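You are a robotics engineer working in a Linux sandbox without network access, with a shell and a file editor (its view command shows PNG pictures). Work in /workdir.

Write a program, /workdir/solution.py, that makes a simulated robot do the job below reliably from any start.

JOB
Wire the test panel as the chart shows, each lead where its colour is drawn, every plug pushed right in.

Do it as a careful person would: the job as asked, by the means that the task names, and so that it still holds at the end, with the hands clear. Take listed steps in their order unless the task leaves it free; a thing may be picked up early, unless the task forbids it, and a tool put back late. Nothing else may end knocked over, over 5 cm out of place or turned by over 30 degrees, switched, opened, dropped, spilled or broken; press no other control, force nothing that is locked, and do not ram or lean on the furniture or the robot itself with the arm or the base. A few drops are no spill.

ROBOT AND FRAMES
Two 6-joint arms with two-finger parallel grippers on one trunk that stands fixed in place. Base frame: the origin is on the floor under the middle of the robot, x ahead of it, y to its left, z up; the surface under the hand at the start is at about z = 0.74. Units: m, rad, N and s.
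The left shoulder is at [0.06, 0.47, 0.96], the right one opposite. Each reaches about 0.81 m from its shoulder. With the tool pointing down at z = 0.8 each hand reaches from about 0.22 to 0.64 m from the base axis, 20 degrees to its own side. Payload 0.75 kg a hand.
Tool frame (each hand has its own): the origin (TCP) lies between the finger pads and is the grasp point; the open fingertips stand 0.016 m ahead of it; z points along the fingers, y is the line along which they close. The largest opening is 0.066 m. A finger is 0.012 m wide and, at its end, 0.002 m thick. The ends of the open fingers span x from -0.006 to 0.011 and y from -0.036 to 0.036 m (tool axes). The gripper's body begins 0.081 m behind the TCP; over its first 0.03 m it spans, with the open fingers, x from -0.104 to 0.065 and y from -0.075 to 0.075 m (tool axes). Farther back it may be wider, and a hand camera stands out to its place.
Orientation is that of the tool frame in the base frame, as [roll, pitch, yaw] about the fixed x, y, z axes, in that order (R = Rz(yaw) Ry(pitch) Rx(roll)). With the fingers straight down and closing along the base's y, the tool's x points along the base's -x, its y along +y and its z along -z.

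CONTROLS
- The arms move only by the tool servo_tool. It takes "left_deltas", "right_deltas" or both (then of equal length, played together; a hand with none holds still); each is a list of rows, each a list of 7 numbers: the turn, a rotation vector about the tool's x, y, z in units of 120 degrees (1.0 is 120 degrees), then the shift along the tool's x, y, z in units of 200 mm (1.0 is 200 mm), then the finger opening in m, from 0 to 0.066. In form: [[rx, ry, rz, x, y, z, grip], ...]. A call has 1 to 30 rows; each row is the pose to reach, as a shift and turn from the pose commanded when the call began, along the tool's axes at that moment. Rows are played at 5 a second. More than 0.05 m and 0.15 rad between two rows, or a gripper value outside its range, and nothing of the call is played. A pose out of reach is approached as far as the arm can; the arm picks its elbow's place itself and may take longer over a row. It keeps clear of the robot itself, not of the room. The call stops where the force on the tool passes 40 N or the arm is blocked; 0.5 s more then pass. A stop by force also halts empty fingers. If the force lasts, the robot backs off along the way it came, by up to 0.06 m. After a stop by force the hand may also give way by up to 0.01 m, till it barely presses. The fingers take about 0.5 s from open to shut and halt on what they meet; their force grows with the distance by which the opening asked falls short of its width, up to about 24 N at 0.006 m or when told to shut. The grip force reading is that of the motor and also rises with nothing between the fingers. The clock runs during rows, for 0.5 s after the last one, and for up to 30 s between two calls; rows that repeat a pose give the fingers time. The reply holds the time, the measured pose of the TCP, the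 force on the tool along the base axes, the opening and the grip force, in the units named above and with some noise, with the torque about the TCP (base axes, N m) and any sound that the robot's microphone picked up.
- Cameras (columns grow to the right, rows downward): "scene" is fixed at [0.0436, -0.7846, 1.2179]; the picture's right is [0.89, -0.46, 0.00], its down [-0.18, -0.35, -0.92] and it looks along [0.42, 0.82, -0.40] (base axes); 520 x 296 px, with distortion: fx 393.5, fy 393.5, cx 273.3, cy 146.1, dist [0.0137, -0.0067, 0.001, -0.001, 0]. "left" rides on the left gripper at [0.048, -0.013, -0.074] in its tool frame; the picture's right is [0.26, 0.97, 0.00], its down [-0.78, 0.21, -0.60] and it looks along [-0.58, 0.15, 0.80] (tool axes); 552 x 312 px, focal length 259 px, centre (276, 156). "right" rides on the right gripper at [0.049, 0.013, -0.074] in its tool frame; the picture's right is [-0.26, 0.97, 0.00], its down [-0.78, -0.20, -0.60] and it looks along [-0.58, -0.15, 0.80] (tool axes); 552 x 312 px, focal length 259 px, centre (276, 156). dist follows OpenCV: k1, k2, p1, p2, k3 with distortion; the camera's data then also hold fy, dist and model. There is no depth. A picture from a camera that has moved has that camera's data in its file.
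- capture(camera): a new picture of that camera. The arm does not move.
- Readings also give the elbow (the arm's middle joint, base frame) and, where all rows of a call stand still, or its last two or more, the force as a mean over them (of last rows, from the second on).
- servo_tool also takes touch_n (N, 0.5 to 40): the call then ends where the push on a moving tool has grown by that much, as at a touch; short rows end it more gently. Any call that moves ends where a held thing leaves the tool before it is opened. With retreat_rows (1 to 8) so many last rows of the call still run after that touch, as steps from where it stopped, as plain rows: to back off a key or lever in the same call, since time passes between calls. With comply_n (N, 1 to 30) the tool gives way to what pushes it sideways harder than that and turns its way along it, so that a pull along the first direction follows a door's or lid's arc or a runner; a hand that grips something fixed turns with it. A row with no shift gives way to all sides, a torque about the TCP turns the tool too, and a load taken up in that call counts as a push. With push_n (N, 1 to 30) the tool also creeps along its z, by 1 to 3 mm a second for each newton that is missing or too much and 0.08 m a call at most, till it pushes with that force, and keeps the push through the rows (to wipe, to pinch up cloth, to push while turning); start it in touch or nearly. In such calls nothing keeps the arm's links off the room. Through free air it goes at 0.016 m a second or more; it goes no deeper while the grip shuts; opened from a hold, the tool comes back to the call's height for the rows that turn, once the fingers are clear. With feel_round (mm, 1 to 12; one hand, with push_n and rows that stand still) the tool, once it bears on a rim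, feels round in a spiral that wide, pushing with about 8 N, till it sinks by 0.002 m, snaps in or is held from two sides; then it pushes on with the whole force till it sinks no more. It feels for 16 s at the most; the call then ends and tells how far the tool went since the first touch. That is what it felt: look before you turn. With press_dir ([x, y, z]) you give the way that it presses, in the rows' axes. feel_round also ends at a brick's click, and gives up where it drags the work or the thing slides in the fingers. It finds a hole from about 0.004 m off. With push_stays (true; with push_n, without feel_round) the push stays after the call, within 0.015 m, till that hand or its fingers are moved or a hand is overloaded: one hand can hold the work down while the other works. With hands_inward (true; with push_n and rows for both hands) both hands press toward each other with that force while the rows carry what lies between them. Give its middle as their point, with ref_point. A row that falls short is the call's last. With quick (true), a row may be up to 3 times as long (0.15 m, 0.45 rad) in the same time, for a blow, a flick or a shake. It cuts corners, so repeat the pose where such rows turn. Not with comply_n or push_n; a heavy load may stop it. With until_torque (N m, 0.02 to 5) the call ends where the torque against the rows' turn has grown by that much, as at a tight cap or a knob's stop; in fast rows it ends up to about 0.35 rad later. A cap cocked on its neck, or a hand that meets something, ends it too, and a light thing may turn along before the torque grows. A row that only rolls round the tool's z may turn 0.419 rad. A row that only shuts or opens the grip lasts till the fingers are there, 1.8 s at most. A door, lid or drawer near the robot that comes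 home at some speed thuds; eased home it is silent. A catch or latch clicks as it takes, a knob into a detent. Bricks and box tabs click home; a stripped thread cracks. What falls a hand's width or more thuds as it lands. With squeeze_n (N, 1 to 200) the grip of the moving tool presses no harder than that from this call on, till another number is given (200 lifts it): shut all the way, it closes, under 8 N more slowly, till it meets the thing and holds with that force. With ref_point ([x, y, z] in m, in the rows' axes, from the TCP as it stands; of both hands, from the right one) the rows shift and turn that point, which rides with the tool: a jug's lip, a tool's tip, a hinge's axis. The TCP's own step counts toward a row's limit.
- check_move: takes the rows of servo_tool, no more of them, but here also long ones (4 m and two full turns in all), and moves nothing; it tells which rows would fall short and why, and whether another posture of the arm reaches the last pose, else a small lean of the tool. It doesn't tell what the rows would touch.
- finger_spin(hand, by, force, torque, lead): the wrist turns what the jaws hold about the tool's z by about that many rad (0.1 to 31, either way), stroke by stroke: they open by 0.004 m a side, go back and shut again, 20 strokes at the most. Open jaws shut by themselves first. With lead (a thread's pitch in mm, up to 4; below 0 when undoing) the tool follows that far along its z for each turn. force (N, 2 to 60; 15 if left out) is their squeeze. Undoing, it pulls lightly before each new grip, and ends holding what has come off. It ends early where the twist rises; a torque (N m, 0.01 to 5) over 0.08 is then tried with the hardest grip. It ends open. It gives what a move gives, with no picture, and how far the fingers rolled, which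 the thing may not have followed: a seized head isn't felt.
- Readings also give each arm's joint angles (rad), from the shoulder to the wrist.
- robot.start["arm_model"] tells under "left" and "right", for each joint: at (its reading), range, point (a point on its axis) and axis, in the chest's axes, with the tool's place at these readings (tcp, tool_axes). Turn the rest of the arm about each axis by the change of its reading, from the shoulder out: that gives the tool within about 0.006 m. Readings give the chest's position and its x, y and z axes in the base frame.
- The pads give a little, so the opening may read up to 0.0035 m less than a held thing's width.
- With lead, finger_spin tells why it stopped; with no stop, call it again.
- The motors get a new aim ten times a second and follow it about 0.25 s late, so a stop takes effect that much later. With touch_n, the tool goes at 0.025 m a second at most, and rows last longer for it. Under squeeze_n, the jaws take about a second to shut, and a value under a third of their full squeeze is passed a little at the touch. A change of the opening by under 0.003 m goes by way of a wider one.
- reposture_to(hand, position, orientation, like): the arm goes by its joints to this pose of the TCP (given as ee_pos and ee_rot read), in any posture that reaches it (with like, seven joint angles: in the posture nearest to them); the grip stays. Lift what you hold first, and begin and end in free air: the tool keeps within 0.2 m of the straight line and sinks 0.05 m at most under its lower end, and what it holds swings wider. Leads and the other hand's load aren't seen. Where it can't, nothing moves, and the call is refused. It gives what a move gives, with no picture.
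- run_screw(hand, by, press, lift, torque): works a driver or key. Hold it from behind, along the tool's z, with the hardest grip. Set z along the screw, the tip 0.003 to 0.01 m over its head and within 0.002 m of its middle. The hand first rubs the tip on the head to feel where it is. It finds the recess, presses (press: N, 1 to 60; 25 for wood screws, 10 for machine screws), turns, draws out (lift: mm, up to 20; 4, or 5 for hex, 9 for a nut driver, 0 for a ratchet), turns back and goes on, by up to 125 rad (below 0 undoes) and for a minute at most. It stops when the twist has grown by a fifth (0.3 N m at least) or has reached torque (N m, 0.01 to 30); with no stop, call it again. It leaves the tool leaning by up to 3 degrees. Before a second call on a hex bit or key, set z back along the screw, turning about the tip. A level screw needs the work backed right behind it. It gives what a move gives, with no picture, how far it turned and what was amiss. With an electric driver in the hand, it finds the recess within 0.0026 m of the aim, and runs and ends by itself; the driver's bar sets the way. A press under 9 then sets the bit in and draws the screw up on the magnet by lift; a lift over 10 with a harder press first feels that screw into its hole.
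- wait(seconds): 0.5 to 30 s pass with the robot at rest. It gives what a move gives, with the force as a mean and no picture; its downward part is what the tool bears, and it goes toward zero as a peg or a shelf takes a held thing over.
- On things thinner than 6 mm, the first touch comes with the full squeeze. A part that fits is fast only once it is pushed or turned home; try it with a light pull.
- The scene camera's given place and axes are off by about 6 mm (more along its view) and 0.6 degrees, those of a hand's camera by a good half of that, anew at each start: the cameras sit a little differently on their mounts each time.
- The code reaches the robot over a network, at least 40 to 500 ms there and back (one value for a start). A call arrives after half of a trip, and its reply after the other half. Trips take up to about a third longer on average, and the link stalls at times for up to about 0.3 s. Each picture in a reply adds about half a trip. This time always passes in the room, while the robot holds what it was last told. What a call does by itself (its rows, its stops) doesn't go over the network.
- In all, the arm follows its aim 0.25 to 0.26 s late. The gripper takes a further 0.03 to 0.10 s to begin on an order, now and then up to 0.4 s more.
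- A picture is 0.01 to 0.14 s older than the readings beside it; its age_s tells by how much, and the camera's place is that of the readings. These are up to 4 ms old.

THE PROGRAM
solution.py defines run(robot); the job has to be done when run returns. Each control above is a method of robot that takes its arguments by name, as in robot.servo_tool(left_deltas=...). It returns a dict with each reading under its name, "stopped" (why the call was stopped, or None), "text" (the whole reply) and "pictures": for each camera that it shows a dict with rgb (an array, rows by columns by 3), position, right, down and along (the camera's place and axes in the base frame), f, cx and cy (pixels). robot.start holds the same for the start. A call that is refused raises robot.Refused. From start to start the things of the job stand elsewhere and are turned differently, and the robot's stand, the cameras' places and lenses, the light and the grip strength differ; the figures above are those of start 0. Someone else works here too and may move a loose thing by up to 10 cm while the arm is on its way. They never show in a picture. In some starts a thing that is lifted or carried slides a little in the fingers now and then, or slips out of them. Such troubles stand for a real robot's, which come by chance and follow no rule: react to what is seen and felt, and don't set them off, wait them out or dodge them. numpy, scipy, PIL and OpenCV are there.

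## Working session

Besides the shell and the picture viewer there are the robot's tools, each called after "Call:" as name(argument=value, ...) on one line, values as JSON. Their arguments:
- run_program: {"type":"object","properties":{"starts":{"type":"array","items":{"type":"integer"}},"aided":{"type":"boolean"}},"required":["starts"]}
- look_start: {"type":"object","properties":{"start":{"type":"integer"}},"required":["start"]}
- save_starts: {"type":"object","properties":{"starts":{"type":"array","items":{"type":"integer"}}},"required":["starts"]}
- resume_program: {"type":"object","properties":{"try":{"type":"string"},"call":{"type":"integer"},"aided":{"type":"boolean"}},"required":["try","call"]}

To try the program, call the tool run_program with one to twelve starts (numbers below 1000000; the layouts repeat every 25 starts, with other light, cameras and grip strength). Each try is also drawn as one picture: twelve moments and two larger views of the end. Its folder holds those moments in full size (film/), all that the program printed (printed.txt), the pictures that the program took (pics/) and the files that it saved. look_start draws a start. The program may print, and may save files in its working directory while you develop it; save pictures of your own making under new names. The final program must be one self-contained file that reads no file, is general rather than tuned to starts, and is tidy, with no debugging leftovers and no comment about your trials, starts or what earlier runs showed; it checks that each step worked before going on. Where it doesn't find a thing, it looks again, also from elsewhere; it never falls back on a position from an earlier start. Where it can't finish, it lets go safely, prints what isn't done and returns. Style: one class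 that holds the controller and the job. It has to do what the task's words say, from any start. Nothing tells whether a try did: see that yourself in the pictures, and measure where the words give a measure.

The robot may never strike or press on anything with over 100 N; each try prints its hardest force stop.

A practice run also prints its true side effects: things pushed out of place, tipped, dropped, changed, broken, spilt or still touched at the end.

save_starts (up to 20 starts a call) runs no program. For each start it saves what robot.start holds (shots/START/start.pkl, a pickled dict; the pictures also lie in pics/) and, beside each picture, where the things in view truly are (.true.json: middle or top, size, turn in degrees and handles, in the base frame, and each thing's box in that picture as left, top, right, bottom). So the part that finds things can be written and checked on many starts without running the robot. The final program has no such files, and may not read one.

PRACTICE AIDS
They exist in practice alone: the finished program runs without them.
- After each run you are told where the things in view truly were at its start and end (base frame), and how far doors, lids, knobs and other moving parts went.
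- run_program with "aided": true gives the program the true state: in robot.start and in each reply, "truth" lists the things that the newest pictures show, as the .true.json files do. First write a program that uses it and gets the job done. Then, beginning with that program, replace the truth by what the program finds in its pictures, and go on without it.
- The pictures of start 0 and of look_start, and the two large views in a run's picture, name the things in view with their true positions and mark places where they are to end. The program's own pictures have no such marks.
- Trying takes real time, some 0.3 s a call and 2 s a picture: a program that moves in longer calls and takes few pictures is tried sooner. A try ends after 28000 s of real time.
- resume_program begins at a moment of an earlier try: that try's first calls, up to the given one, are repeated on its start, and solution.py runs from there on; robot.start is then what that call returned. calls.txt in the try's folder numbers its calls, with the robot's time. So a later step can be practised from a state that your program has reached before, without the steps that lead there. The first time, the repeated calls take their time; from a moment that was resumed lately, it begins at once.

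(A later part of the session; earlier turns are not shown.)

```bash
cd /workdir && sed -n 420,900p wiring.py
```

```text
        for level in (0.6, 0.45, 0.75):
            outlines, tree = cv2.findContours((shade < level).astype(np.uint8),
                                              cv2.RETR_CCOMP, cv2.CHAIN_APPROX_NONE)
            for outline, links in zip(outlines, tree[0] if outlines else []):
                if links[3] >= 0 or len(outline) < 24:
                    continue
                (u, v), (short, long), _ = cv2.fitEllipse(outline)
                ring = np.array([u / 2 - 0.25, v / 2 - 0.25, long / 2])
                if 6 < short and long < min(100, 3.5 * short) \
                        and abs(cv2.contourArea(outline) / (np.pi * short * long / 4) - 1) < 0.035 \
                        and all(np.linalg.norm(ring[:2] - other[:2]) > 3 for other in rings):
                    rings.append(ring)
        return np.array(rings).reshape(-1, 3)

    @staticmethod
    def match_layout(flat, pixels, slack, tolerance):
        """Matches spots to the sockets: their numbers, their pixels and the mapping, or None.

        flat holds the spots as complex numbers, roughly to the panel's scale and turn.
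        """
        layout = SOCKETS @ [1, 1j, 0]
        pairs = np.array([(a, b) for a in range(len(layout)) for b in range(len(layout))
                          if 0 < abs(layout[a] - layout[b]) < 0.08])
        guesses = {}
        for i, j in zip(*np.triu_indices(len(flat), 1)):
            factor = (flat[j] - flat[i]) / (layout[pairs[:, 1]] - layout[pairs[:, 0]])
            likely = (np.abs(np.log(np.abs(factor))) < slack) & (np.abs(np.angle(factor)) < 0.9)
            for k, a in zip(factor[likely], pairs[likely, 0]):
                gaps = np.abs((flat[i] + k * (layout - layout[a]))[:, None] - flat)
                hits = np.where(gaps.min(axis=1) < 0.011 * abs(k))[0]
                if len(hits) >= 6:
                    guesses[tuple(hits), tuple(gaps.argmin(axis=1)[hits])] = len(hits)
        fits = []
        for numbers, which in sorted(guesses, key=guesses.get)[-40:]:
            mapping = cv2.findHomography(SOCKETS[list(numbers), :2], pixels[list(which)])[0]
            if mapping is not None:
                uv = cv2.perspectiveTransform(SOCKETS[None, :, :2], mapping)[0]
                gaps = np.linalg.norm(uv[:, None] - pixels, axis=2)
                hits = np.where(gaps.min(axis=1) < tolerance)[0]
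                if len(set(gaps.argmin(axis=1)[hits])) == len(hits):
                    fits.append((hits, pixels[gaps.argmin(axis=1)[hits]], uv))
        fits.sort(key=lambda fit: -len(fit[0]))
        if not fits or len(fits[0][0]) < 7:
            return None
        numbers, places, uv = fits[0]
        if any(len(other[0]) == len(numbers) and np.abs(other[2] - uv)[numbers].max() > 10
               for other in fits[1:]):
            return None
        return fits[0]

    def match_rings(self, view):
        """Tells which sockets a picture shows: their numbers and their pixels."""
        rings = self.find_rings(view)
        rays = self.rays(view, rings[:, :2])
        level = view.position[2] + rays[:, 2] * 2 * RING * view.f / rings[:, 2]
        pixels = rings[(rays[:, 2] < -0.2) & (np.abs(level - 0.8) < 0.09), :2]
        match = self.match_layout(self.on_level(view, pixels, 0.8)[0] @ [1, 1j, 0], pixels, 0.3, 1.5)
        return match and match[:2]

    def finger_outline(self, views):
        """Pixels on the edges of the open fingers' ends, each with the edge that it lies on."""
        light = np.percentile([view.grey for view in views], 80, axis=0).astype(np.float32)
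        light = cv2.GaussianBlur(np.minimum(light, 170), (0, 0), 0.7)
        local = self.hand_view(views[0])
        edges = [(FINGER[a] * [1, side, 1], FINGER[a + 1] * [1, side, 1], side)
                 for side in (-1, 1) for a in range(3)]
        shares = (np.linspace(0.45, 0.92, 8), np.linspace(0.25, 0.75, 5), np.linspace(0.08, 0.55, 8))
        points = np.array([a + s * (b - a) for k, (a, b, _) in enumerate(edges) for s in shares[k % 3]])
        along = np.array([self.project(local, b) - self.project(local, a)
                          for k, (a, b, _) in enumerate(edges) for _ in shares[k % 3]])
        normals = unit(along[:, ::-1] * [1, -1]) * -np.sign(points[:, 1:2])
        grid = np.arange(-0.012, 0.0121, 0.001)
        shifts = np.array(np.meshgrid(grid, grid[6:-6], grid)).reshape(3, -1).T
        uv = self.project(local, points - shifts[:, None])
        contrast = (sample(light, uv + 2 * normals) - sample(light, uv - 2 * normals)).mean(axis=1)
        uv = uv[contrast.argmax()]
        steps = np.arange(-5, 5.01, 0.25)
        slope = np.gradient(sample(light, uv[:, None] + steps[:, None] * normals[:, None]), axis=1)
        weights = np.maximum(slope - 0.5 * slope.max(axis=1, keepdims=True), 0) + 1e-9
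        places = uv + normals * (weights @ steps / weights.sum(axis=1))[:, None]
        return points, normals, places

    def calibrate(self, views):
        """Fits the panel's place and both arms' errors to the sockets and fingers seen."""
        outlines = {hand: self.finger_outline([v for v in views if v.arm.name == hand])
                    for hand in HANDS}
        size = len(CALIBRATION)

        def residuals(x):
            out = []
            for k, hand in enumerate(HANDS):
                arm, calibration = self.arms[hand], x[4 + k * size:4 + (k + 1) * size]
                for view in views:
                    if view.arm is arm and view.rings:
                        view.position, view.axes = self.camera_at(arm, view.q, calibration)
                        uv = self.project(view, self.on_panel(SOCKETS[view.rings[0]], x[:4]))
                        out.append((uv - view.rings[1]).ravel() * 3 / np.sqrt(len(uv)))
                points, normals, places = outlines[hand]
                local = self.hand_view(next(v for v in views if v.arm is arm))
                local.position, local.axes = self.camera_mount(arm, calibration)
                out.append(((self.project(local, points) - places) * normals).sum(axis=1) * 0.7)
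                out.append(calibration / CALIBRATION)
            return np.concatenate(out)

        fit = least_squares(residuals, np.r_[self.panel, np.zeros(2 * size)], loss="soft_l1",
                            x_scale=np.r_[[0.01] * 4, CALIBRATION, CALIBRATION], max_nfev=30)
        self.panel = fit.x[:4]
        for k, hand in enumerate(HANDS):
            part = slice(4 + k * size, 4 + (k + 1) * size)
            self.arms[hand].calibration = fit.x[part].copy()
            self.arms[hand].spread = 4 * np.linalg.inv(fit.jac[:, part].T @ fit.jac[:, part])
        self.note("calibrated", self.panel, np.sqrt(np.mean(fit.fun ** 2)), np.abs(fit.fun).max())
        for view in views:
            view.position, view.axes = self.camera_at(view.arm, view.q)
            if view.rings:
                self.place_view(view, self.on_panel(SOCKETS[view.rings[0]]), view.rings[1],
                                np.diag([0.002] * 3 + [0.01] * 3) ** 2)

    def place_view(self, view, points, uv, spread, start=None):
        """Shifts a picture's camera so that known points fall on their pixels."""
        shift, prior = np.zeros(6) if start is None else start, np.linalg.inv(spread)
        for softness in (4.0, 2.0, 1.0, 0.5, 0.4, 0.4):
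            base = self.project(view, points, shift)
            jacobian = np.stack([(self.project(view, points, shift + d) - base).ravel() / 1e-5
                                 for d in np.eye(6) * 1e-5], axis=1)
            gaps = np.linalg.norm(uv - base, axis=1)
            weights = np.repeat(1 / (1 + (gaps / softness) ** 2) ** 2, 2) / (0.6 * softness) ** 2
            information = jacobian.T * weights @ jacobian + prior
            shift += np.linalg.solve(information,
                                     jacobian.T * weights @ (uv - base).ravel() - prior @ shift)
        view.position, view.axes = view.position + shift[:3], turn(shift[3:]) @ view.axes
        return shift, np.linalg.inv(information), gaps < 0.9

    def face_points(self):
        x, y = np.meshgrid(*(np.arange(-half, half, TEXEL) for half in FACE), indexing="ij")
        return np.stack([x, y, np.zeros_like(x)], axis=-1)

    def learn_texture(self, views):
        """Joins the pictures to a flat map of the panel's print, and picks marks on it."""
        points = self.on_panel(self.face_points())
        layers, weights = [], []
        for view in views:
            uv = self.project(view, points)
            flat = sample(view.grey, uv)
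            free = cv2.erode((self.inside(view, uv) & (sample(
                self.finger_mask(view).astype(np.float32), uv) == 0)).astype(np.uint8), np.ones((9, 9)))
            paper = cv2.GaussianBlur(cv2.morphologyEx(flat, cv2.MORPH_CLOSE, np.ones((41, 41))), (0, 0), 6)
            layers.append(flat / (paper + 1))
            sight = view.position - points
            weights.append(free * (sight[..., 2] / np.linalg.norm(sight, axis=2) ** 3) ** 2)
        layers, weights = np.array(layers), np.array(weights)
        order = layers.argsort(axis=0)
        share = np.take_along_axis(weights, order, 0).cumsum(axis=0)
        median = np.take_along_axis(np.take_along_axis(layers, order, 0),
                                    (share >= share[-1] / 2).argmax(axis=0)[None], 0)
        weights = weights * np.exp(-((layers - median) / 0.25) ** 2)
        total = weights.sum(axis=0)
        self.texture = np.where(total > 0, (layers * weights).sum(axis=0) / (total + 1e-12),
                                1).astype(np.float32)
        usable = cv2.erode((total > 0).astype(np.uint8), np.ones((37, 37)), borderValue=0)
        for socket in SOCKETS:
            cv2.circle(usable, tuple(int(v) for v in ((socket[:2] + FACE) / TEXEL)[::-1]), 24, 0, -1)
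        corners = cv2.goodFeaturesToTrack(cv2.GaussianBlur(self.texture, (0, 0), 1.5), 70, 0.04, 20,
                                          mask=usable, blockSize=17)[:, 0, ::-1]
        self.marks = np.vstack([SOCKETS, np.c_[corners * TEXEL - FACE, np.zeros(len(corners))]])

    def match_marks(self, view, reach):
        """Finds the panel's marks within some pixels of where they are expected."""
        height, width = view.grey.shape
        corners = np.array([[0, 0], [0.05, 0], [0.05, 0.05], [0, 0.05]])
        centre = np.clip(((self.on_level(view, [width / 2, height / 8], self.panel[2])[0]
                           - self.panel[:3]) @ about_z(self.panel[3]))[:2], -FACE, FACE)
        local = (self.on_panel(np.c_[corners + centre, np.zeros(4)]) - view.position) @ view.axes
        plane = np.c_[(local[1] - local[0]) / 0.05, (local[3] - local[0]) / 0.05, local[0]]
        plane = plane @ [[0, TEXEL, -FACE[0] - centre[0]], [TEXEL, 0, -FACE[1] - centre[1]], [0, 0, 1]]
        lens = np.array([[3 * view.f, 0, 3 * view.centre[0] + 1], [0, 3 * view.f, 3 * view.centre[1] + 1],
                         [0, 0, 1]])
        drawn = cv2.warpPerspective(self.texture, lens @ plane, (3 * width, 3 * height), borderValue=1)
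        drawn = cv2.GaussianBlur(cv2.resize(drawn, (width, height), interpolation=cv2.INTER_AREA), (0, 0), 0.8)
        grey = cv2.GaussianBlur(view.grey, (0, 0), 0.6)
        covered = self.finger_mask(view)
        points, places = [], []
        for number, point in enumerate(self.on_panel(self.marks)):
            sight = view.position - point
            depth = -sight @ view.axes[:, 2]
            if number in self.seated or depth < 0.04 or sight[2] < 0.2 * np.linalg.norm(sight):
                continue
            uv = self.project(view, point)
            box = self.project(view, point + 0.009 * np.array([[1, 0, 0], [0, 1, 0], [0.7, 0.7, 0], [0.7, -0.7, 0]]))
            a, b = np.clip(np.abs(box - uv).max(axis=0), 5, 26).astype(int)
            u, v = np.round(uv).astype(int)
            if not (a < u < width - a - 1 and b < v < height - b - 1) \
                    or covered[v - b:v + b + 1, u - a:u + a + 1].mean() > 0.1:
                continue
            left, top = max(u - a - reach, 0), max(v - b - reach, 0)
            score = cv2.matchTemplate(grey[top:v + b + reach + 1, left:u + a + reach + 1],
                                      drawn[v - b:v + b + 1, u - a:u + a + 1], cv2.TM_CCOEFF_NORMED)
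            _, best, _, (i, j) = cv2.minMaxLoc(score)
            if best > 0.72 and 0 < i < score.shape[1] - 1 and 0 < j < score.shape[0] - 1:
                patch = score[j - 1:j + 2, i - 1:i + 2]
                slope = np.array([patch[1, 2] - patch[1, 0], patch[2, 1] - patch[0, 1]]) / 2
                cross = (patch[2, 2] + patch[0, 0] - patch[0, 2] - patch[2, 0]) / 4
                bend = np.array([[patch[1, 2] + patch[1, 0] - 2 * best, cross],
                                 [cross, patch[2, 1] + patch[0, 1] - 2 * best]]) - 1e-4 * np.eye(2)
                fine = np.clip(-np.linalg.solve(bend, slope), -1, 1)
                points.append(point)
                places.append(uv + [left + i + a - u, top + j + b - v] + fine)
        return np.array(points).reshape(-1, 3), np.array(places).reshape(-1, 2)

    def fix_on_panel(self, view):
        """Places a picture by the panel's print, and lets the arm's model learn from it."""
        arm = view.arm
        guess = (view.position, view.axes)
        columns = []
        for change in np.diag(CALIBRATION * 1e-3):
            position, axes = self.camera_at(arm, view.q, arm.calibration + change)
            columns.append(np.r_[position - guess[0], turn_of(axes @ guess[1].T)] / change.max())
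        jacobian = np.array(columns).T
        spread = jacobian @ arm.spread @ jacobian.T + np.diag([0.0015] * 3 + [0.007] * 3) ** 2
        points, uv = self.match_marks(view, 14)
        if len(points) < 4:
            return False
        gaps = uv - self.project(view, points)
        votes = np.linalg.norm(gaps[:, None] - gaps, axis=2) < 4
        agreed = votes[votes.sum(axis=1).argmax()]
        if agreed.sum() < 4:
            return False
        ray = unit(self.rays(view, uv[agreed])).mean(axis=0)
        view.axes = turn(np.cross(ray, unit(points[agreed] - view.position).mean(axis=0))) @ view.axes
        self.place_view(view, points, uv, 4 * spread)
        points, uv = self.match_marks(view, 4)
        if len(points) >= 4:
            self.place_view(view, points, uv, 4 * spread)
            start = np.r_[view.position - guess[0], turn_of(view.axes @ guess[1].T)]
            good = np.linalg.norm(self.project(view, points) - uv, axis=1) < 1.2
        if len(points) < 4 or good.sum() < max(4, 0.5 * len(good)):
            view.position, view.axes = guess
            return False
        view.position, view.axes = guess
        shift, remaining, good = self.place_view(view, points[good], uv[good], spread, start)
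        gain = arm.spread @ jacobian.T @ np.linalg.inv(spread)
        arm.calibration = arm.calibration + 0.5 * gain @ shift
        arm.spread = arm.spread - 0.3 * gain @ (spread - remaining) @ gain.T
        offset, mounting = self.camera_mount(arm)
        axes = view.axes @ mounting.T
        model = self.tool_at(arm, view.q)
        arm.drift = np.r_[view.position - axes @ offset - model[0], turn_of(axes @ model[1].T)]
        view.fixed = True
        self.note("fix", arm.name, good.sum(), len(points), 1000 * shift[:3], np.degrees(shift[3:]),
                  np.sqrt(np.mean((self.project(view, points) - uv) ** 2)))
        return True

    def park(self, arm):
        self.swing(arm, self.posture(arm, np.array([0.3, 0.38 * arm.side, 1.0]), leaning(0, 0), EASY))

    def look_from(self, arm, position, axes):
        """Takes a picture from a pose, or from the nearest one toward the shoulder in reach."""
        inward = unit((arm.shoulder - position) * [1, 1, 0])
        while not self.postures(arm, position, axes) and position @ inward < arm.shoulder @ inward:
            position = position + 0.01 * inward
        self.swing(arm, self.posture(arm, position, axes, EASY))
        return self.look(arm)

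    def survey(self):
        """Finds the panel, calibrates both arms on it and maps its print."""
        views = []

        def glance(arm, position, axes):
            view = self.look_from(arm, position, axes)
            view.rings = self.match_rings(view)
            views.append(view)
            self.note("glance", arm.name, view.rings and view.rings[0])
            return view

        left, right = self.arms["left"], self.arms["right"]
        self.park(right)
        for x, y in ((0.36, 0.05), (0.40, 0.12), (0.32, -0.03), (0.30, 0.15), (0.26, 0.05)):
            view = glance(left, np.array([x, y, 0.98]), leaning(-45, 0))
            if view.rings:
                break
        else:
            raise Trouble("the panel was not found")
        numbers, uv = view.rings
        self.panel = least_squares(
            lambda x: (self.project(view, self.on_panel(SOCKETS[numbers], x)) - uv).ravel(),
            np.r_[self.on_level(view, uv, 0.8)[0].mean(axis=0), 0]).x
        for arm in (left, right):
            for azimuth, tilt, up, offset in ((10, 15, False, (-0.12, 0.02, 0.14)),
                                              (45, 5, False, (-0.06, 0.07, 0.14)),
                                              (75, 15, False, (-0.02, 0.12, 0.13)),
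                                              (100, 20, True, (-0.01, 0.0, 0.16)),
                                              (90, 45, True, (0.01, 0.07, 0.15))):
                glance(arm, self.panel[:3] + np.array(offset) * [1, arm.side, 1],
                       leaning(-arm.side * azimuth, tilt, up))
            self.park(arm)
        self.calibrate(views)
        self.learn_white(views)
        self.learn_texture([view for view in views if view.rings])
        return views

    # ---------------------------------------------------------------------- chart

    def learn_white(self, views):
        """Takes each camera's colour cast from the panel's white face."""
        points = self.on_panel(self.face_points()[::8, ::8])
        for arm in self.arms.values():
            pixels = []
            for view in views:
                if view.arm is arm:
                    uv = self.project(view, points)
                    pixels.append(sample(view.rgb, uv)[self.inside(view, uv)])
            pixels = np.vstack(pixels)
            pixels = pixels[(pixels.min(axis=1) > 130) & (pixels.max(axis=1) < 245)]
            arm.white = np.median(pixels / pixels.mean(axis=1, keepdims=True), axis=0).astype(np.float32)

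    def chart_dots(self, view):
        """The colours drawn on the chart's sockets, for those that a picture shows."""
        tint = view.smooth / view.arm.white
        strong = (np.ptp(tint, axis=2) > 0.2 * tint.max(axis=2) + 10).astype(np.uint8)
        strong = cv2.morphologyEx(strong, cv2.MORPH_OPEN, cv2.getStructuringElement(cv2.MORPH_ELLIPSE, (7, 7)))
        _, _, stats, pixels = cv2.connectedComponentsWithStats(strong)
        pixels = pixels[(stats[:, 2:4].max(axis=1) < 26) & (stats[:, 4] > 0.6 * stats[:, 2] * stats[:, 3])]
        board = about_z(self.panel[3]) @ about_y(-1.1)
        rays = self.rays(view, pixels) @ board
        behind = (self.on_panel(np.array([FACE[0] + 0.05, 0, 0])) - view.position) @ board[:, 2]
        ahead = rays[:, 2] < -0.3
        flat = (rays[ahead] * behind / rays[ahead, 2:]) @ [1, 1j, 0]
        match = self.match_layout(flat, pixels[ahead], 0.7, 2.0)
        if not match or len(match[0]) < 9:
            return {}
        covered = cv2.dilate(self.finger_mask(view).astype(np.float32), np.ones((9, 9)))
        around = np.array([(u, v) for u in (-1.5, 0, 1.5) for v in (-1.5, 0, 1.5)])
        paper = np.percentile(sample(view.grey, match[1][:, None] + 8 * around), 85)
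        return {number: np.median(sample(view.rgb, uv + around), axis=0) / view.arm.white * 230 / paper
                for number, uv in enumerate(match[2])
                if self.inside(view, uv, 6) and sample(covered, uv) == 0}

    def read_chart(self):
        """Reads from the chart which two sockets each colour joins."""
        seen = {}
        for hand, azimuth, tilt, offset in (
                ("left", 0, 25, (-0.04, 0.05, 0.18)), ("left", -20, 40, (-0.06, 0.06, 0.17)),
                ("left", -20, 30, (-0.04, 0.12, 0.19)), ("left", -10, 35, (-0.08, 0.0, 0.2)),
                ("right", 20, 40, (-0.06, -0.06, 0.17)), ("right", 0, 25, (-0.04, -0.05, 0.18))):
            arm = self.take_turn(hand)
            view = self.look_from(arm, self.on_panel(np.array(offset)), leaning(azimuth, tilt))
            for number, colour in self.chart_dots(view).items():
                seen.setdefault(number, []).append(colour)
            if len(seen) < len(SOCKETS):
                continue
            colours = {number: np.median(seen[number], axis=0) for number in seen}
            gaps = sorted((np.linalg.norm(colours[a] - colours[b]), a, b)
                          for a in colours for b in colours if a < b)
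            self.leads = []
            for gap, a, b in gaps:
                if gap < 40 and a in colours and b in colours:
                    colour = (colours.pop(a) + colours.pop(b)) / 2
                    self.leads.append(SimpleNamespace(sockets=(a, b), colour=colour.astype(np.float32),
                                                      place=None))
            if not colours:
                return
        raise Trouble("the chart could not be read")

    def take_turn(self, hand):
        """Moves the other arm out of this one's way."""
        for arm in self.arms.values():
            if arm.name != hand and arm.side * self.tool(arm)[0][1] < 0.35:
                self.park(arm)
        return self.arms[hand]

    # ---------------------------------------------------------------------- plugs

    def outline(self, view, tip, axis):
        """Pixels, outward normals and weights of the outline of plugs (the axis points rearward)."""
        along, radius, angle, end, weight = OUTLINE.T
        tip, axis = tip[..., None, :], axis[..., None, :]
        ahead = ((view.position - tip) * axis).sum(axis=-1)
        toward = view.position - tip - ahead[..., None] * axis
        distance = np.linalg.norm(toward, axis=-1)
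        toward = toward / distance[..., None]
        aside = np.cross(axis, toward)
        angle = np.where(end == 0, np.sign(angle) * np.arccos(np.minimum(radius / distance, 1)),
                         np.where(end * (ahead - along) > 0, np.pi - angle, angle))[..., None]
        radial = np.cos(angle) * toward + np.sin(angle) * aside
        points = tip + along[:, None] * axis + radius[:, None] * radial
        tangent = np.where(end[:, None] == 0, axis, np.cross(axis, radial))
        uv = self.project(view, points)
        normals = unit((self.project(view, points + 1e-4 * tangent) - uv)[..., ::-1] * [1, -1] + 1e-9)
        outward = uv - self.project(view, tip + np.clip(along - end, PIN + 0.008, BARREL - 0.008)[:, None] * axis)
        outward = np.where(end[:, None] == 0, self.project(view, points + 1e-4 * radial) - uv, outward)
        normals *= np.sign((normals * outward).sum(axis=-1, keepdims=True))
        past = np.clip(along, PIN, BARREL) - along
        hidden = (past * (ahead - along) > 0) & (np.abs(past) * distance < RADIUS * np.abs(ahead - along))
        return uv, normals, weight * ~hidden * self.inside(view, uv, 2)

    def outline_score(self, view, tip, axis, reach=1.5):
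        """How much of such an outline the picture shows, from 0 to 1."""
        uv, normals, weights = self.outline(view, tip, axis)
        step = np.linalg.norm(sample(view.smooth, uv + reach * normals)
                              - sample(view.smooth, uv - reach * normals), axis=-1)
        return (weights * step / (step + 25)).sum(axis=-1) / OUTLINE[:, 4].sum()

    def fit_plug(self, views, tip, axis, spread):
        """Moves a guessed plug onto the edges in pictures.

        The spread is that of the barrel's middle and of the axis, as a 6 x 6 matrix.
        """
        start = np.r_[tip + MIDDLE * axis, axis]
        prior = np.linalg.inv(spread + 1e-12 * np.eye(6))
        prior[3:, 3:] += 1e4 * np.outer(axis, axis)
        state, steps = start.copy(), np.arange(-6, 6.01, 0.5)
        for softness in (3.0, 2.0, 1.5, 1.0, 0.8, 0.6, 0.6):
            trials = state + np.vstack([np.zeros(6), 1e-5 * np.eye(6)])
            axes = unit(trials[:, 3:])
            information, pull, support = prior.copy(), prior @ (start - state), []
            for view in views:
                uv, normals, weights = self.outline(view, trials[:, :3] - MIDDLE * axes, axes)
                jacobian = ((uv[1:] - uv[0]) * normals[0]).sum(axis=-1).T / 1e-5
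                profile = sample(view.smooth, uv[0, :, None] + steps[:, None] * normals[0, :, None])
                slope = np.linalg.norm(profile[:, 2:] - profile[:, :-2], axis=-1)
                peak = (slope[:, 1:-1] >= slope[:, 2:]) & (slope[:, 1:-1] >= slope[:, :-2])
                merit = peak * np.sqrt(slope[:, 1:-1]) * np.exp(-0.25 * (steps[2:-2] / softness) ** 2)
                best = merit.argmax(axis=1)
                a, b, c = (slope[np.arange(len(best)), best + k] for k in range(3))
                gaps = steps[best + 2] + np.clip(0.25 * (c - a) / (2 * b - a - c + 1e-6), -0.25, 0.25)
                sure = weights[0] * b ** 2 / (b ** 2 + 50) / (1 + (gaps / softness) ** 2) ** 2
                information += jacobian.T * sure @ jacobian / softness ** 2
                pull += jacobian.T @ (sure * gaps) / softness ** 2
                support.append(sure.sum() / OUTLINE[:, 4].sum())
            state += np.linalg.solve(information, pull)
        axis = unit(state[3:])
        return SimpleNamespace(tip=state[:3] - MIDDLE * axis, middle=state[:3], axis=axis,
                               support=np.array(support), spread=np.linalg.inv(information))

    def likeness(self, view, lead):
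        """For each pixel, how much it looks like a lead's colour in some light or shade."""
        if view.misfit is None:
            pixels = view.smooth / view.arm.white
            brightness = pixels.max(axis=2) + 40
            view.misfit = {}
            for other in self.leads:
                colour = other.colour
                shade = np.clip(pixels @ colour / (colour @ colour), 0.4 if colour.min() > 150 else 0.15, 1.25)
                gap = pixels - shade[..., None] * colour
                gap -= np.clip(gap.mean(axis=2, keepdims=True), 0, 12)
                view.misfit[other.sockets] = np.sqrt(np.einsum("ijk,ijk->ij", gap, gap)) / brightness
        own = view.misfit[lead.sockets]
        rival = np.min([misfit for key, misfit in view.misfit.items() if key != lead.sockets], axis=0)
        like = np.exp(-(own / 0.13) ** 2) / (1 + np.exp(np.clip((own - rival) / 0.02 - 2, -9, 9)))
        return like.astype(np.float32)

    def behind_panel(self, eye, points):
        eye, points = ((p - self.panel[:3]) @ about_z(self.panel[3]) for p in (eye, points))
        share = np.clip(points[..., 2:] / (points[..., 2:] - eye[2] - 1e-9), 0, 1)
        crossing = np.abs(points + share * (eye - points))[..., :2]
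        return (points[..., 2] < 0) & (crossing < FACE).all(axis=-1)

    def hidden(self, view, points):
        """Which points a picture cannot show, being outside it or behind a finger or the panel."""
        uv = self.project(view, points)
        return (~self.inside(view, uv, 2) | (sample(view.fingers, uv) > 0)
                | self.behind_panel(view.position, points))

    @staticmethod
    def find_bars(view, like):
        """Short bars of a colour: strength, pixel, angle and width of each, the strongest first."""
        bars = []
        for width in (9, 12, 16, 21, 28):
            small, tone = (cv2.resize(image, None, fx=8 / width, fy=8 / width, interpolation=cv2.INTER_AREA)
                           for image in (view.smooth, like))
            tone = cv2.blur(tone, (5, 5))
            rows, columns = np.nonzero(tone > 0.35)
            if not len(rows):
                continue
            small = cv2.GaussianBlur(small, (0, 0), 0.8)
            spots = np.c_[columns, rows].astype(np.float32)
            angles = np.arange(12) * np.pi / 12
            strength = []
            for angle in angles:
                along, across = np.array([[np.cos(angle), np.sin(angle)], [-np.sin(angle), np.cos(angle)]])
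                offsets = np.array([-3.5, 0, 3.5])[:, None, None] * along + np.array([-6, -2, 2, 6])[:, None] * across
```

```bash
cd /workdir && sed -n 900,1412p wiring.py
```

```text
                offsets = np.array([-3.5, 0, 3.5])[:, None, None] * along + np.array([-6, -2, 2, 6])[:, None] * across
                c = sample(small, spots[:, None, None] + offsets)
                gaps = c[:, :, [0, 0, 3, 3]] - c[:, :, [1, 2, 1, 2]]
                edge = np.sqrt(np.einsum("ijkl,ijkl->ijk", gaps, gaps).min(axis=2))
                strength.append((edge / (edge + 30)).mean(axis=1))
            merit = np.zeros(tone.shape, np.float32)
            merit[rows, columns] = np.max(strength, axis=0) * tone[rows, columns]
            peaks = ((merit == cv2.dilate(merit, np.ones((7, 7)))) & (merit > 0.12))[rows, columns]
            bars += [(merit[rows[k], columns[k]], (spots[k] + 0.5) * width / 8 - 0.5,
                      angles[np.argmax([row[k] for row in strength])], width) for k in np.nonzero(peaks)[0]]
        return sorted(bars, key=lambda bar: -bar[0])

    def plug_merit(self, views, likes, middle, axis):
        """How well pictures bear out plugs of a colour, one number for each picture."""
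        merits = []
        for view, like in zip(views, likes):
            aside = unit(np.cross(axis, view.position - middle))
            spots = np.array([(s, side) for s in (-0.009, 0, 0.009) for side in (-0.003, 0.003)]
                             + [(s - MIDDLE, 0) for s in (0.046, 0.05, 0.055, 0.004, 0.008, 0.011)])
            points = middle[:, None] + spots[:, :1] * axis[:, None] + spots[:, 1:] * aside[:, None]
            tone = sample(like, self.project(view, points))
            merit = tone[:, :6].mean(axis=1) * (self.outline_score(view, middle - MIDDLE * axis, axis)
                                                + 0.2 * (tone[:, 6:9] - tone[:, 9:]).mean(axis=1))
            merits.append(np.where(self.hidden(view, points[:, :6]).mean(axis=1) > 0.4, 0.15, merit))
        return np.array(merits)

    def find_plugs(self, views, lead):
        """Finds the loose plugs of a lead in pictures taken from different places."""
        likes = [self.likeness(view, lead) * (view.fingers == 0) for view in views]
        floor = self.panel[2] - PANEL_HEIGHT
        taken = self.on_panel(SOCKETS[list(self.seated)] + [0, 0, MIDDLE - PIN])
        guesses = []
        for view, like in zip(views, likes):
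            count = 0
            for _, uv, angle, width in self.find_bars(view, like):
                ray = self.rays(view, uv)
                middles = view.position + ray * (2 * RADIUS * view.f / width * np.arange(0.7, 1.5, 0.015))[:, None]
                local = (middles - self.panel[:3]) @ about_z(self.panel[3])
                low = np.where((np.abs(local[:, :2]) < FACE).all(axis=1), self.panel[2], floor - 0.012)
                keep = (middles[:, 2] > low) & (local[:, 2] < 0.08) & (local[:, 0] < 0.2)
                keep &= (np.linalg.norm(middles[:, None] - taken, axis=2) > 0.009).all(axis=1)
                middles = middles[keep]
                if not len(middles):
                    continue
                tones = sum(np.where(self.hidden(v, middles), 0.4, sample(tone, self.project(v, middles)))
                            for v, tone in zip(views, likes)) - 20 * np.abs(middles[:, 2] - floor - RADIUS) / 100
                middles = middles[np.argsort(-tones)[:12]]
                along = self.rays(view, uv + [np.cos(angle), np.sin(angle)]) - ray
                along = unit(along - unit(ray) * (along @ unit(ray)))
                swings = np.radians(np.r_[-60:61:20, 120:241:20])[:, None]
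                axes = np.cos(swings) * along + np.sin(swings) * unit(ray)
                axes = axes[axes[:, 2] > -0.5]
                middles, axes = np.repeat(middles, len(axes), axis=0), np.tile(axes, (len(middles), 1))
                merits = self.plug_merit(views, likes, middles, axes).mean(axis=0)
                guesses.append((merits.max(), middles[merits.argmax()], axes[merits.argmax()]))
                count += 1
                if count == 12:
                    break
        plugs = []
        for _, middle, axis in sorted(guesses, key=lambda guess: -guess[0])[:8]:
            trials = [self.refine_plug(views, likes, middle, way * axis, 0.004, 0.2) for way in (1, -1)]
            plugs.append(max(trials, key=lambda plug: plug.merit))
        found = []
        for plug in sorted(plugs, key=lambda plug: -plug.merit):
            if (np.linalg.norm(plug.middle - taken, axis=1) > 0.009).all() \
                    and all(np.linalg.norm(plug.middle - other.middle) > 0.011 for other in found):
                found.append(plug)
        return found

    def refine_plug(self, views, likes, middle, axis, shift, swing):
        """Searches round a guessed plug, then fits it to the edges."""
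        random = np.random.default_rng(0)
        for scale in (1, 0.5):
            middles = middle + scale * shift * random.normal(size=(120, 3)) * (np.arange(120) > 0)[:, None] / 2
            axes = unit(axis + scale * swing * random.normal(size=(120, 3)) * (np.arange(120) > 0)[:, None] / 2)
            best = self.plug_merit(views, likes, middles, axes).mean(axis=0).argmax()
            middle, axis = middles[best], axes[best]
        showing = [view for view in views if not self.hidden(view, middle)] or views
        plug = self.fit_plug(showing, middle - MIDDLE * axis, axis, np.diag([shift] * 3 + [swing] * 3) ** 2)
        plug.merits = self.plug_merit(views, likes, plug.middle[None], plug.axis[None])[:, 0]
        plug.merit = plug.merits.mean()
        return plug

    def views_of(self, target, hand=None):
        """Yields pictures of a place, each from a direction unlike those before."""
        arm = self.take_turn(hand or ("left" if target[1] > 0 else "right"))
        arm.grip = OPEN
        offset, mounting = self.camera_mount(arm)
        options, sights = [], []
        for azimuth in range(-120, 121, 20):
            for tilt in (-30, -15, 0, 15):
                axes = leaning(azimuth, tilt)
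                sight = axes @ mounting @ unit(np.array([0, -0.12, 1]))
                distance = max(0.23, (self.panel[2] + 0.165 - target[2]) / -sight[2])
                position = target - distance * sight - axes @ offset
                q = self.easy_posture(arm, position, axes)
                if q is not None and self.room(position, axes, OPEN)[0] > 0.02:
                    behind = self.behind_panel(target - distance * sight, target - 0.01 * UP)
                    cost = 4 * distance + 2 * behind + 0.3 * self.strain(q)
                    options.append(SimpleNamespace(q=q, sight=sight, pose=(position, axes), cost=cost))
        while options:
            best = min(options, key=lambda option: option.cost + 0.25 * np.abs(option.q - arm.q).max() + sum(
                4 * max(0.5 - np.linalg.norm(option.sight - sight), 0) for sight in sights))
            options = [option for option in options if option is not best]
            sights.append(best.sight)
            self.travel(arm, *best.pose, 0.1)
            yield self.look(arm)

    def stations(self):
        """Places on the mat round the panel, the likeliest for a plug first."""
        spots = [(-0.15, 0), (-0.12, 0.22), (0.06, 0.22), (0.06, -0.22), (-0.12, -0.22),
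                 (0, 0.07), (0, -0.07), (-0.15, 0.11), (-0.15, -0.11), (-0.03, 0.33), (-0.03, -0.33)]
        heights = [0 if (np.abs(spot) < FACE).all() else -PANEL_HEIGHT for spot in spots]
        return list(self.on_panel(np.c_[spots, heights] + RADIUS * UP))

    def take_stock(self):
        """Notes roughly where each lead lies."""
        merits = {lead.sockets: 0.3 for lead in self.leads}
        for station in self.stations()[:5]:
            views = list(islice(self.views_of(station), 2))
            for lead in self.leads:
                plugs = self.find_plugs(views, lead) if views else []
                self.note("stock", lead.sockets, [(p.middle.round(3).tolist(), float(round(p.merit, 2))) for p in plugs[:3] if p.merit > 0.2])
                if plugs and plugs[0].merit > merits[lead.sockets]:
                    merits[lead.sockets], lead.place = plugs[0].merit, plugs[0].middle

    def locate(self, lead):
        """Finds a lead's loose plugs where they should be, or else anywhere round the panel."""
        places = self.stations()
        if lead.place is not None:
            places = [lead.place] + sorted(places, key=lambda place: np.linalg.norm(place - lead.place))
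        for place in places:
            views = []
            for view in islice(self.views_of(place), 3 if place is lead.place else 2):
                views.append(view)
                if len(views) < 2:
                    continue
                plugs = self.find_plugs(views, lead)
                self.note("found", [(p.middle.round(3).tolist(), p.axis.round(2).tolist(), p.merits.round(2).tolist()) for p in plugs[:3]])
                plugs = [plug for plug in plugs if plug.merit > max(0.4, 0.6 * plugs[0].merit)]
                if plugs:
                    lead.place = plugs[0].middle
                    return plugs[:2], views
        raise Trouble("a plug was not found")

    # ------------------------------------------------------------------- planning

    def room(self, position, axes, opening):
        """The hand's room from solid things, and how far it intrudes where cables rise."""
        finger = self.skins[0] + [0, opening / 2, 0]
        points = np.vstack([finger, finger * [1, -1, 1], self.skins[1]])
        margin = np.interp(points[:, 2], [-0.08, 0.016], [0.003, 0.0])
        x, y, z = ((position + points @ axes.T - self.panel[:3]) @ about_z(self.panel[3])).T
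        beyond = np.array([np.abs(x) - FACE[0], np.abs(y) - FACE[1], z])
        gaps = [z + PANEL_HEIGHT + 0.001,
                np.linalg.norm(np.maximum(beyond, 0), axis=0) + np.minimum(beyond.max(axis=0), 0),
                np.max([0.9 * (CHART[0] + 0.45 * z - x), np.abs(y) - CHART[1], z - CHART[2]], axis=0)]
        crowding = 0
        for number in self.seated:
            away = np.hypot(x - SOCKETS[number, 0], y - SOCKETS[number, 1])
            gaps.append(np.hypot(away, np.maximum(z - PLUG + PIN + 0.003, 0)) - RADIUS)
            crowding += np.max(np.clip(1 - away / 0.035, 0, 1) * np.clip((0.085 - z) / 0.04, 0, 1))
        return (np.min(gaps, axis=0) - margin).min(), crowding

    def easy_posture(self, arm, position, axes):
        """The posture for a pose with the wrist bent forward, clear of its limits; or None."""
        return next((q for q in self.postures(arm, position, axes, 0.15) if q[4] > 0.22), None)

    @staticmethod
    def strain(q):
        """A cost for postures near the end of the reach or with a nearly straight wrist."""
        return 3 * max(0.9 - q[2], 0) + 3 * max(0.45 - q[4], 0) + 0.1 * abs(q[3]) + 0.05 * abs(q[5])

    @staticmethod
    def grasped(angle):
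        """A plug in the tool frame, its pin turned from the fingers toward the camera by an angle."""
        axis = -np.array([np.sin(np.radians(angle)), 0, np.cos(np.radians(angle))])
        return SimpleNamespace(tip=PINCH - MIDDLE * axis, axis=axis)

    @staticmethod
    def angle_of(held):
        return np.degrees(np.arctan2(-held.axis[0], -held.axis[2]))

    @staticmethod
    def upright(held, azimuth):
        """Tool axes that make a held plug vertical, with the fingers leaning toward an azimuth."""
        ahead = unit(UP - held.axis * held.axis[2])
        return about_z(np.radians(azimuth)) @ np.array([ahead, np.cross(held.axis, ahead), held.axis])

    def best_way_in(self, arm, held, number):
        """The cost and azimuth of the best way to put a held plug into a socket."""
        socket, ways = self.on_panel(SOCKETS[number]), [(np.inf, None)]
        for azimuth in range(-120, 121, 10):
            axes = self.upright(held, azimuth)
            position = socket - PIN * UP - axes @ held.tip
            low = self.easy_posture(arm, position - 0.008 * UP, axes)
            if low is None or self.easy_posture(arm, position + 0.06 * UP, axes) is None:
                continue
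            room, crowding = self.room(position + 0.002 * UP, axes, CLEAR)
            if room > -0.004:
                ways.append((self.strain(low) + 0.7 * crowding + 400 * max(0.001 - room, 0)
                             + abs(azimuth + 25 * arm.side) / 150, azimuth))
        return min(ways, key=lambda way: way[0])

    def plan(self, plug, numbers):
        """Chooses the hand and grasp for a plug, and what to do with it next."""
        plans = []
        across = unit(np.cross(plug.axis, [0.01, 0.02, 1]))
        for arm in self.arms.values():
            ways = {angle: min((self.best_way_in(arm, self.grasped(angle), number)[0] + extra, number)
                               for number, extra in numbers.items()) for angle in (35, 45, 52)}
            for angle in (35, 45, 52, 65, 78, 90, 105):
                choices = [(ways[PIVOTED][0] + 1.5, ways[PIVOTED][1], True), (8, None, False)]
                if angle in ways:
                    choices.append((*ways[angle], False))
                onward, number, pivot = min(choices, key=lambda choice: choice[0])
                held = self.grasped(angle)
                for roll in np.radians(range(0, 360, 12)):
                    ahead = (np.sin(np.radians(angle)) * turn(roll * plug.axis) @ across
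                             - np.cos(np.radians(angle)) * plug.axis)
                    if ahead[2] > -0.4:
                        continue
                    closing = unit(np.cross(plug.axis, ahead))
                    axes = np.array([np.cross(closing, ahead), closing, ahead]).T
                    position = plug.tip - axes @ held.tip
                    q = self.easy_posture(arm, position, axes)
                    if q is None or self.easy_posture(arm, position + 0.05 * UP, axes) is None:
                        continue
                    room, crowding = self.room(position + 0.002 * UP, axes, AROUND)
                    if room > -0.003:
                        cost = (onward + self.strain(q) + 0.5 * crowding + 500 * max(-room, 0)
                                + 3 * closing[2] ** 2 + abs(angle - 45) / 100)
                        plans.append(SimpleNamespace(cost=cost, arm=arm, axes=axes, held=held,
                                                     plug=plug, number=number, pivot=pivot))
        return min(plans, key=lambda plan: plan.cost, default=SimpleNamespace(cost=np.inf))

    def within_reach(self, arm, position, axes):
        """The posture for a pose, or for the nearest one toward the shoulder."""
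        for share in np.arange(0, 0.6, 0.015):
            q = self.easy_posture(arm, position + share * (arm.shoulder - position) * [1, 1, 0], axes)
            if q is not None:
                return q
        raise Trouble(f"the {arm.name} arm cannot reach {np.round(position, 3)}")

    def blend(self, arm, first, last):
        """Postures that turn the wrist's joints evenly while the TCP keeps to a straight line."""
        start, end = self.forward(arm, first)[0], self.forward(arm, last)[0]
        count = int(max(np.abs(last - first).max() / 0.1, np.linalg.norm(end - start) / 0.025)) + 1
        path = []
        for share in np.arange(1, count) / count:
            q = first + share * (last - first)
            for _ in range(3):
                here = self.forward(arm, q)[0]
                jacobian = np.array([self.forward(arm, q + d)[0] - here for d in 1e-4 * np.eye(6)[:3]]).T / 1e-4
                q[:3] += np.linalg.solve(jacobian.T @ jacobian + 0.001 * np.eye(3),
                                         jacobian.T @ (start + share * (end - start) - here))
                q[2] = max(q[2], 0.5)
            path.append(q)
        return path + [last]

    def travel(self, arm, position, axes, height=0.14, speed=0.2):
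        """Goes up, across at a height over the panel's face, and down to a pose."""
        goal = self.easy_posture(arm, position, axes)
        if goal is None:
            goal = self.posture(arm, position, axes, EASY)
        here, now = self.tool(arm)
        for extra in (0, 0.03, 0.06, 0.1, 0.15):
            level = self.panel[2] + height + extra
            back = np.array([0.6 * extra, 0, 0])
            stops = [arm.q] + [q if p[2] > level - 0.003 else self.raised(arm, q, np.r_[p[:2], level] - back)
                               for p, q in ((here, arm.q), (position, goal))] + [goal]
            legs = [self.blend(arm, a, b) for a, b in zip(stops, stops[1:])]
            if min(self.room(*self.tool_at(arm, q), arm.grip)[0] for q in legs[1]) > 0.012:
                break
        return self.follow(arm, sum(legs, []), speed)

    def raised(self, arm, q, position):
        """A posture like a given one, with the TCP at or near another place."""
        axes = self.tool_at(arm, q)[1]
        for share in np.arange(0, 0.6, 0.015):
            for other in self.postures(arm, position + share * (arm.shoulder - position) * [1, 1, 0], axes, 0.03):
                if other[4] * q[4] > 0 and np.abs(other - q).max() < 2:
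                    return other
        return q

    # ------------------------------------------------------------------- handling

    def check_hold(self, arm, view, doubt=0.0):
        """Measures how the plug sits between the fingers, if it is in doubt or has shifted."""
        if not 0.007 < self.reply[arm.name + "_width"] < 0.0135:
            raise Trouble("the plug is not between the fingers")
        local, held = self.hand_view(view), arm.held
        swing = 6 + doubt
        turns, slides, depths = (grid.ravel() for grid in np.meshgrid(
            np.arange(-swing, swing + 0.1, 3), np.arange(-0.006, 0.0061, 0.0005), np.arange(-0.002, 0.0021, 0.001)))
        angles = np.radians(self.angle_of(held) + turns)
        axes = -np.c_[np.sin(angles), 0 * angles, np.cos(angles)]
        tips = (held.tip + MIDDLE * held.axis + (slides[:, None] - MIDDLE) * axes
                + depths[:, None] * np.cross(axes, [0, 1, 0]))
        best = (self.outline_score(local, tips, axes, 1.0) - 0.03 * (turns / swing) ** 2
                - 3 * np.abs(slides) - 10 * np.abs(depths)).argmax()
        fit = self.fit_plug([local], tips[best], axes[best],
                            np.diag([0.001, 0.0004, 0.001, 0.035, 0.015, 0.035]) ** 2)
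        marks = np.array([[0], [PIN], [BARREL]])
        shift = np.abs(self.project(local, fit.tip + marks * fit.axis)
                       - self.project(local, held.tip + marks * held.axis))[:, 1].max()
        self.note("hold", 1000 * fit.tip, self.angle_of(fit), fit.support, "was", 1000 * held.tip, self.angle_of(held), shift)
        if fit.support[0] > 0.2 and (doubt or shift > 2):
            arm.held = fit

    def take(self, plan, lead, views):
        """Grasps a plug as planned, looking at it again on the way."""
        arm, axes, plug = self.take_turn(plan.arm.name), plan.axes, plan.plug
        arm.grip = AROUND
        retreat = unit(UP - axes[:, 2])
        self.travel(arm, plug.tip - axes @ plan.held.tip + 0.05 * retreat, axes)
        for distance in (0.015, 0.0):
            view = self.look(arm)
            seen = self.refine_plug([view] + views, [self.likeness(v, lead) for v in [view] + views],
                                    plug.middle, plug.axis, 0.004, 0.1)
            seen = self.fit_plug([view], seen.tip, seen.axis, np.diag([0.002] * 3 + [0.04] * 3) ** 2)
            merit = self.plug_merit([view], [self.likeness(view, lead)], seen.middle[None], seen.axis[None])[0, 0]
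            self.note("plug", seen.middle, seen.axis, seen.support, merit, 1000 * (seen.middle - plug.middle))
            if merit < 0.25:
                raise Trouble("the plug is not where it was seen")
            axes = turn(np.cross(plug.axis, seen.axis)) @ axes
            plug, views = seen, [view]
            position = plug.tip - axes @ plan.held.tip + distance * retreat
            position[2] += max(0, self.panel[2] - PANEL_HEIGHT - (position + axes @ FINGER[2] * [1, 0, 1])[2])
            self.line(arm, position, axes, speed=0.06)
        position, axes = self.tool(arm)
        width = self.set_grip(arm, 0.0)
        arm.held = SimpleNamespace(tip=axes.T @ (plug.tip - position) * [1, 0, 1],
                                   axis=unit(axes.T @ plug.axis * [1, 0, 1]))
        self.note("width", width)
        self.line(arm, position + 0.03 * UP)
        self.check_hold(arm, self.look(arm), 3)

    def carry(self, arm, position, axes, landing):
        """Lifts a lead clear by one plug and trails the other onto the mat on the way to a pose."""
        here, now = self.tool(arm)
        outward = here - self.panel[:3]
        here = here + 0.07 * unit(outward * [0.2, 1, 0]) * (abs(outward[1]) > FACE[1])
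        level = self.panel[2] - PANEL_HEIGHT + HANGING
        corner = self.on_panel(np.array([LANE, outward[1], 0]))
        stops = [arm.q, self.raised(arm, arm.q, np.r_[here[:2], self.panel[2] + 0.1])]
        for place, height in ((here, level), (corner, level), (landing, level), (landing, level - 0.07)):
            stops.append(self.within_reach(arm, np.r_[place[:2], height], axes))
        stops += [self.within_reach(arm, position + 0.05 * UP, axes), self.posture(arm, position, axes, stops[-1])]
        self.follow(arm, sum((self.blend(arm, a, b) for a, b in zip(stops, stops[1:])), []), 0.15)

    def pivot(self, arm):
        """Turns the plug between the pads by wiping its rear down over the panel's front edge."""
        held = arm.held
        centre = held.tip + (PINCH - held.tip) @ held.axis * held.axis
        axes = about_z(self.panel[3]) @ leaning(0, 24)
        here, spots = self.tool(arm)[0], []

        def beside(y, x, z):
            return self.on_panel(np.array([x - FACE[0], y, z])) - axes @ centre

        for y in np.arange(-0.12, 0.121, 0.01):
            q = self.easy_posture(arm, beside(y, 0, 0), axes)
            if q is not None:
                crowding = self.room(beside(y, -0.01, 0), axes, CLEAR)[1]
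                spots.append((self.strain(q) + crowding + 8 * np.linalg.norm(beside(y, 0, 0) - here), y))
        if not spots:
            raise Trouble("the panel's edge is out of reach")
        y = min(spots)[1]
        self.travel(arm, beside(y, -0.011, 0.025), axes, 0.05)
        self.check_hold(arm, self.look(arm))
        self.set_grip(arm, 0.0, squeeze_n=6)
        path = [self.posture(arm, beside(y, x / 1000, z / 1000), axes) for x, z in
                ((-10, 14), (-9, 6), (-9, 2), (-8, -1), (-7, -4), (-5.5, -6), (-4, -8), (-1, -10), (2, -10))]
        self.follow(arm, path, hold=2)
        self.set_grip(arm, 0.0, squeeze_n=200)
        axis = self.grasped(min(PIVOTED + 2, self.angle_of(held))).axis
        arm.held = SimpleNamespace(tip=centre - np.linalg.norm(centre - held.tip) * axis, axis=axis)
        self.follow(arm, [self.posture(arm, beside(y, x, z), axes) for x, z in ((-0.02, -0.005), (-0.02, 0.05))])
        self.check_hold(arm, self.look(arm), 12)

    def set_down(self, arm, lead, numbers):
        """Lays the held plug in front of the panel, where it can best be taken again."""
        tilt = np.clip(90 - self.angle_of(arm.held), 0, 45)
        lowest = np.array([arm.held.tip, FINGER[1] * [1, 0, 1], FINGER[2] * [1, 0, 1]])
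        middle = arm.held.tip + MIDDLE * arm.held.axis
        ways = []
        for y in np.clip(np.array([-0.04, 0.04]) - self.panel[1], -FACE[1], FACE[1]):
            for azimuth in range(-150, 151, 30):
                axes = leaning(azimuth, tilt, True)
                spot = self.on_panel(np.array([LANE, y, RADIUS - PANEL_HEIGHT]))
                position = spot - axes @ middle
                position[2] = spot[2] - RADIUS + 0.002 - (lowest @ axes[2]).min()
                q = self.easy_posture(arm, position, axes)
                if q is not None and self.room(position, axes, AROUND)[0] > -0.002:
                    axis = -about_z(np.radians(azimuth))[:, 0]
                    plug = SimpleNamespace(tip=spot - MIDDLE * axis, axis=axis)
                    ways.append((self.strain(q) + min(self.plan(plug, numbers).cost, 20), position, axes, spot))
        if not ways:
            raise Trouble("there is no place to lay a plug down")
        _, position, axes, lead.place = min(ways, key=lambda way: way[0])
        if len(numbers) == 2:
            self.carry(arm, position + 0.03 * UP, axes, lead.place + [0, 0.13 * arm.side, 0])
        else:
            self.travel(arm, position + 0.03 * UP, axes, 0.08)
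        self.look(arm)
        self.line(arm, position, axes, speed=0.05)
        self.let_go(arm)

    def over(self, arm, number, azimuth, height):
        """The pose that holds the plug upright with its tip at a height over a socket."""
        axes = self.upright(arm.held, azimuth)
        return self.on_panel(SOCKETS[number]) + height * UP - axes @ arm.held.tip, axes

    def sight_tip(self, arm, number):
        """Takes a picture and tells where the held plug's tip is from a socket."""
        view = self.look(arm)
        self.check_hold(arm, view)
        position, axes = self.tool(arm)
        miss = position + axes @ arm.held.tip - self.on_panel(SOCKETS[number])
        self.note("tip", 1000 * miss, view.fixed, self.reply[arm.name + "_ft_force"])
        return miss

    def insert(self, arm, lead, number, azimuth):
        """Guides the held plug into a socket and pushes it home."""
        miss = self.sight_tip(arm, number)
        for _ in range(4):
            for height in (0.012, 0.004, 0.003, 0.003, 0.003):
                self.line(arm, *self.over(arm, number, azimuth, height), speed=0.08)
                miss = self.sight_tip(arm, number)
                if height < 0.01 and np.linalg.norm(miss[:2]) < 0.0015:
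                    break
            snaps = self.snaps
            self.line(arm, *self.over(arm, number, azimuth, -0.008), speed=0.03)
            if self.sight_tip(arm, number)[2] > -0.003:
                continue
            for beyond in (0.005, 0.009, 0.013):
                self.line(arm, *self.over(arm, number, azimuth, -PIN - beyond), speed=0.03)
                miss = self.sight_tip(arm, number)
                if self.snaps > snaps:
                    self.seated[number] = lead
                    return
                if miss[2] > -0.008:
                    break
        raise Trouble("a plug did not go into its socket")

    def let_go(self, arm):
        """Relaxes the arm, opens the fingers a little and draws them back."""
        self.line(arm, self.tool(arm)[0] + 0.001 * UP)
        self.set_grip(arm, CLEAR)
        arm.held = None
        position, axes = self.tool(arm)
        self.line(arm, position + 0.045 * unit(0.4 * UP - axes[:, 2]), speed=0.08)

    # ------------------------------------------------------------------------ job

    def place_plug(self, lead, free):
        """Takes a loose plug of a lead to one of its free sockets, or nearer to the other hand."""
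        numbers = {number: 3 * (SOCKETS[number, 0] < SOCKETS[free, 0].max()) for number in free}
        plugs, views = self.locate(lead)
        plan = min((self.plan(plug, numbers) for plug in plugs), key=lambda plan: plan.cost)
        if plan.cost == np.inf:
            raise Trouble("a plug lies where no hand can take it")
        arm, number = plan.arm, plan.number
        self.note("plan", lead.sockets, arm.name, plan.cost, self.angle_of(plan.held), number, plan.pivot, plan.axes[:, 2])
        self.take(plan, lead, views)
        if number is None:
            return self.set_down(arm, lead, numbers)
        if plan.pivot:
            self.pivot(arm)
        azimuth = self.best_way_in(arm, arm.held, number)[1]
        if azimuth is None:
            raise Trouble("the plug sits badly between the fingers")
        self.note("way in", number, azimuth)
        if len(free) == 2:
            lead.place = self.on_panel(np.array([LANE, SOCKETS[free, 1].mean(), RADIUS - PANEL_HEIGHT]))
            self.carry(arm, *self.over(arm, number, azimuth, 0.045), lead.place)
            lead.place += [0.03, 0, 0.01]
        else:
            self.travel(arm, *self.over(arm, number, azimuth, 0.045), 0.1)
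        self.insert(arm, lead, number, azimuth)
        self.let_go(arm)

    def recover(self, lead, free):
        """Lays down what a hand still holds, and lifts the hands clear."""
        for arm in self.arms.values():
            try:
                if arm.held and self.reply[arm.name + "_width"] > 0.007:
                    self.line(arm, self.tool(arm)[0] + 0.04 * UP)
                    self.set_down(arm, lead, dict.fromkeys(free, 0))
            except Trouble as trouble:
                print(trouble)
            if arm.grip < CLEAR:
                self.set_grip(arm, AROUND, squeeze_n=200)
            arm.held = None

    def connect(self, lead, attempts):
        """Seats both plugs of a lead, starting over after a mishap."""
        for _ in range(attempts):
            free = [number for number in lead.sockets if number not in self.seated]
            if not free:
                return
            try:
                self.place_plug(lead, free)
            except Trouble as trouble:
                self.note("TROUBLE", trouble)
                self.recover(lead, free)
            self.mark(lead.sockets)

    def order(self, lead):
        """Sorts leads from the far row to the near one and from the sides inward, those in the lane first."""
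        x, y = max((x, abs(y)) for x, y, _ in SOCKETS[list(lead.sockets)])
        return -x, -y, 1 if lead.place is None else abs(lead.place[1] - self.panel[1])
```

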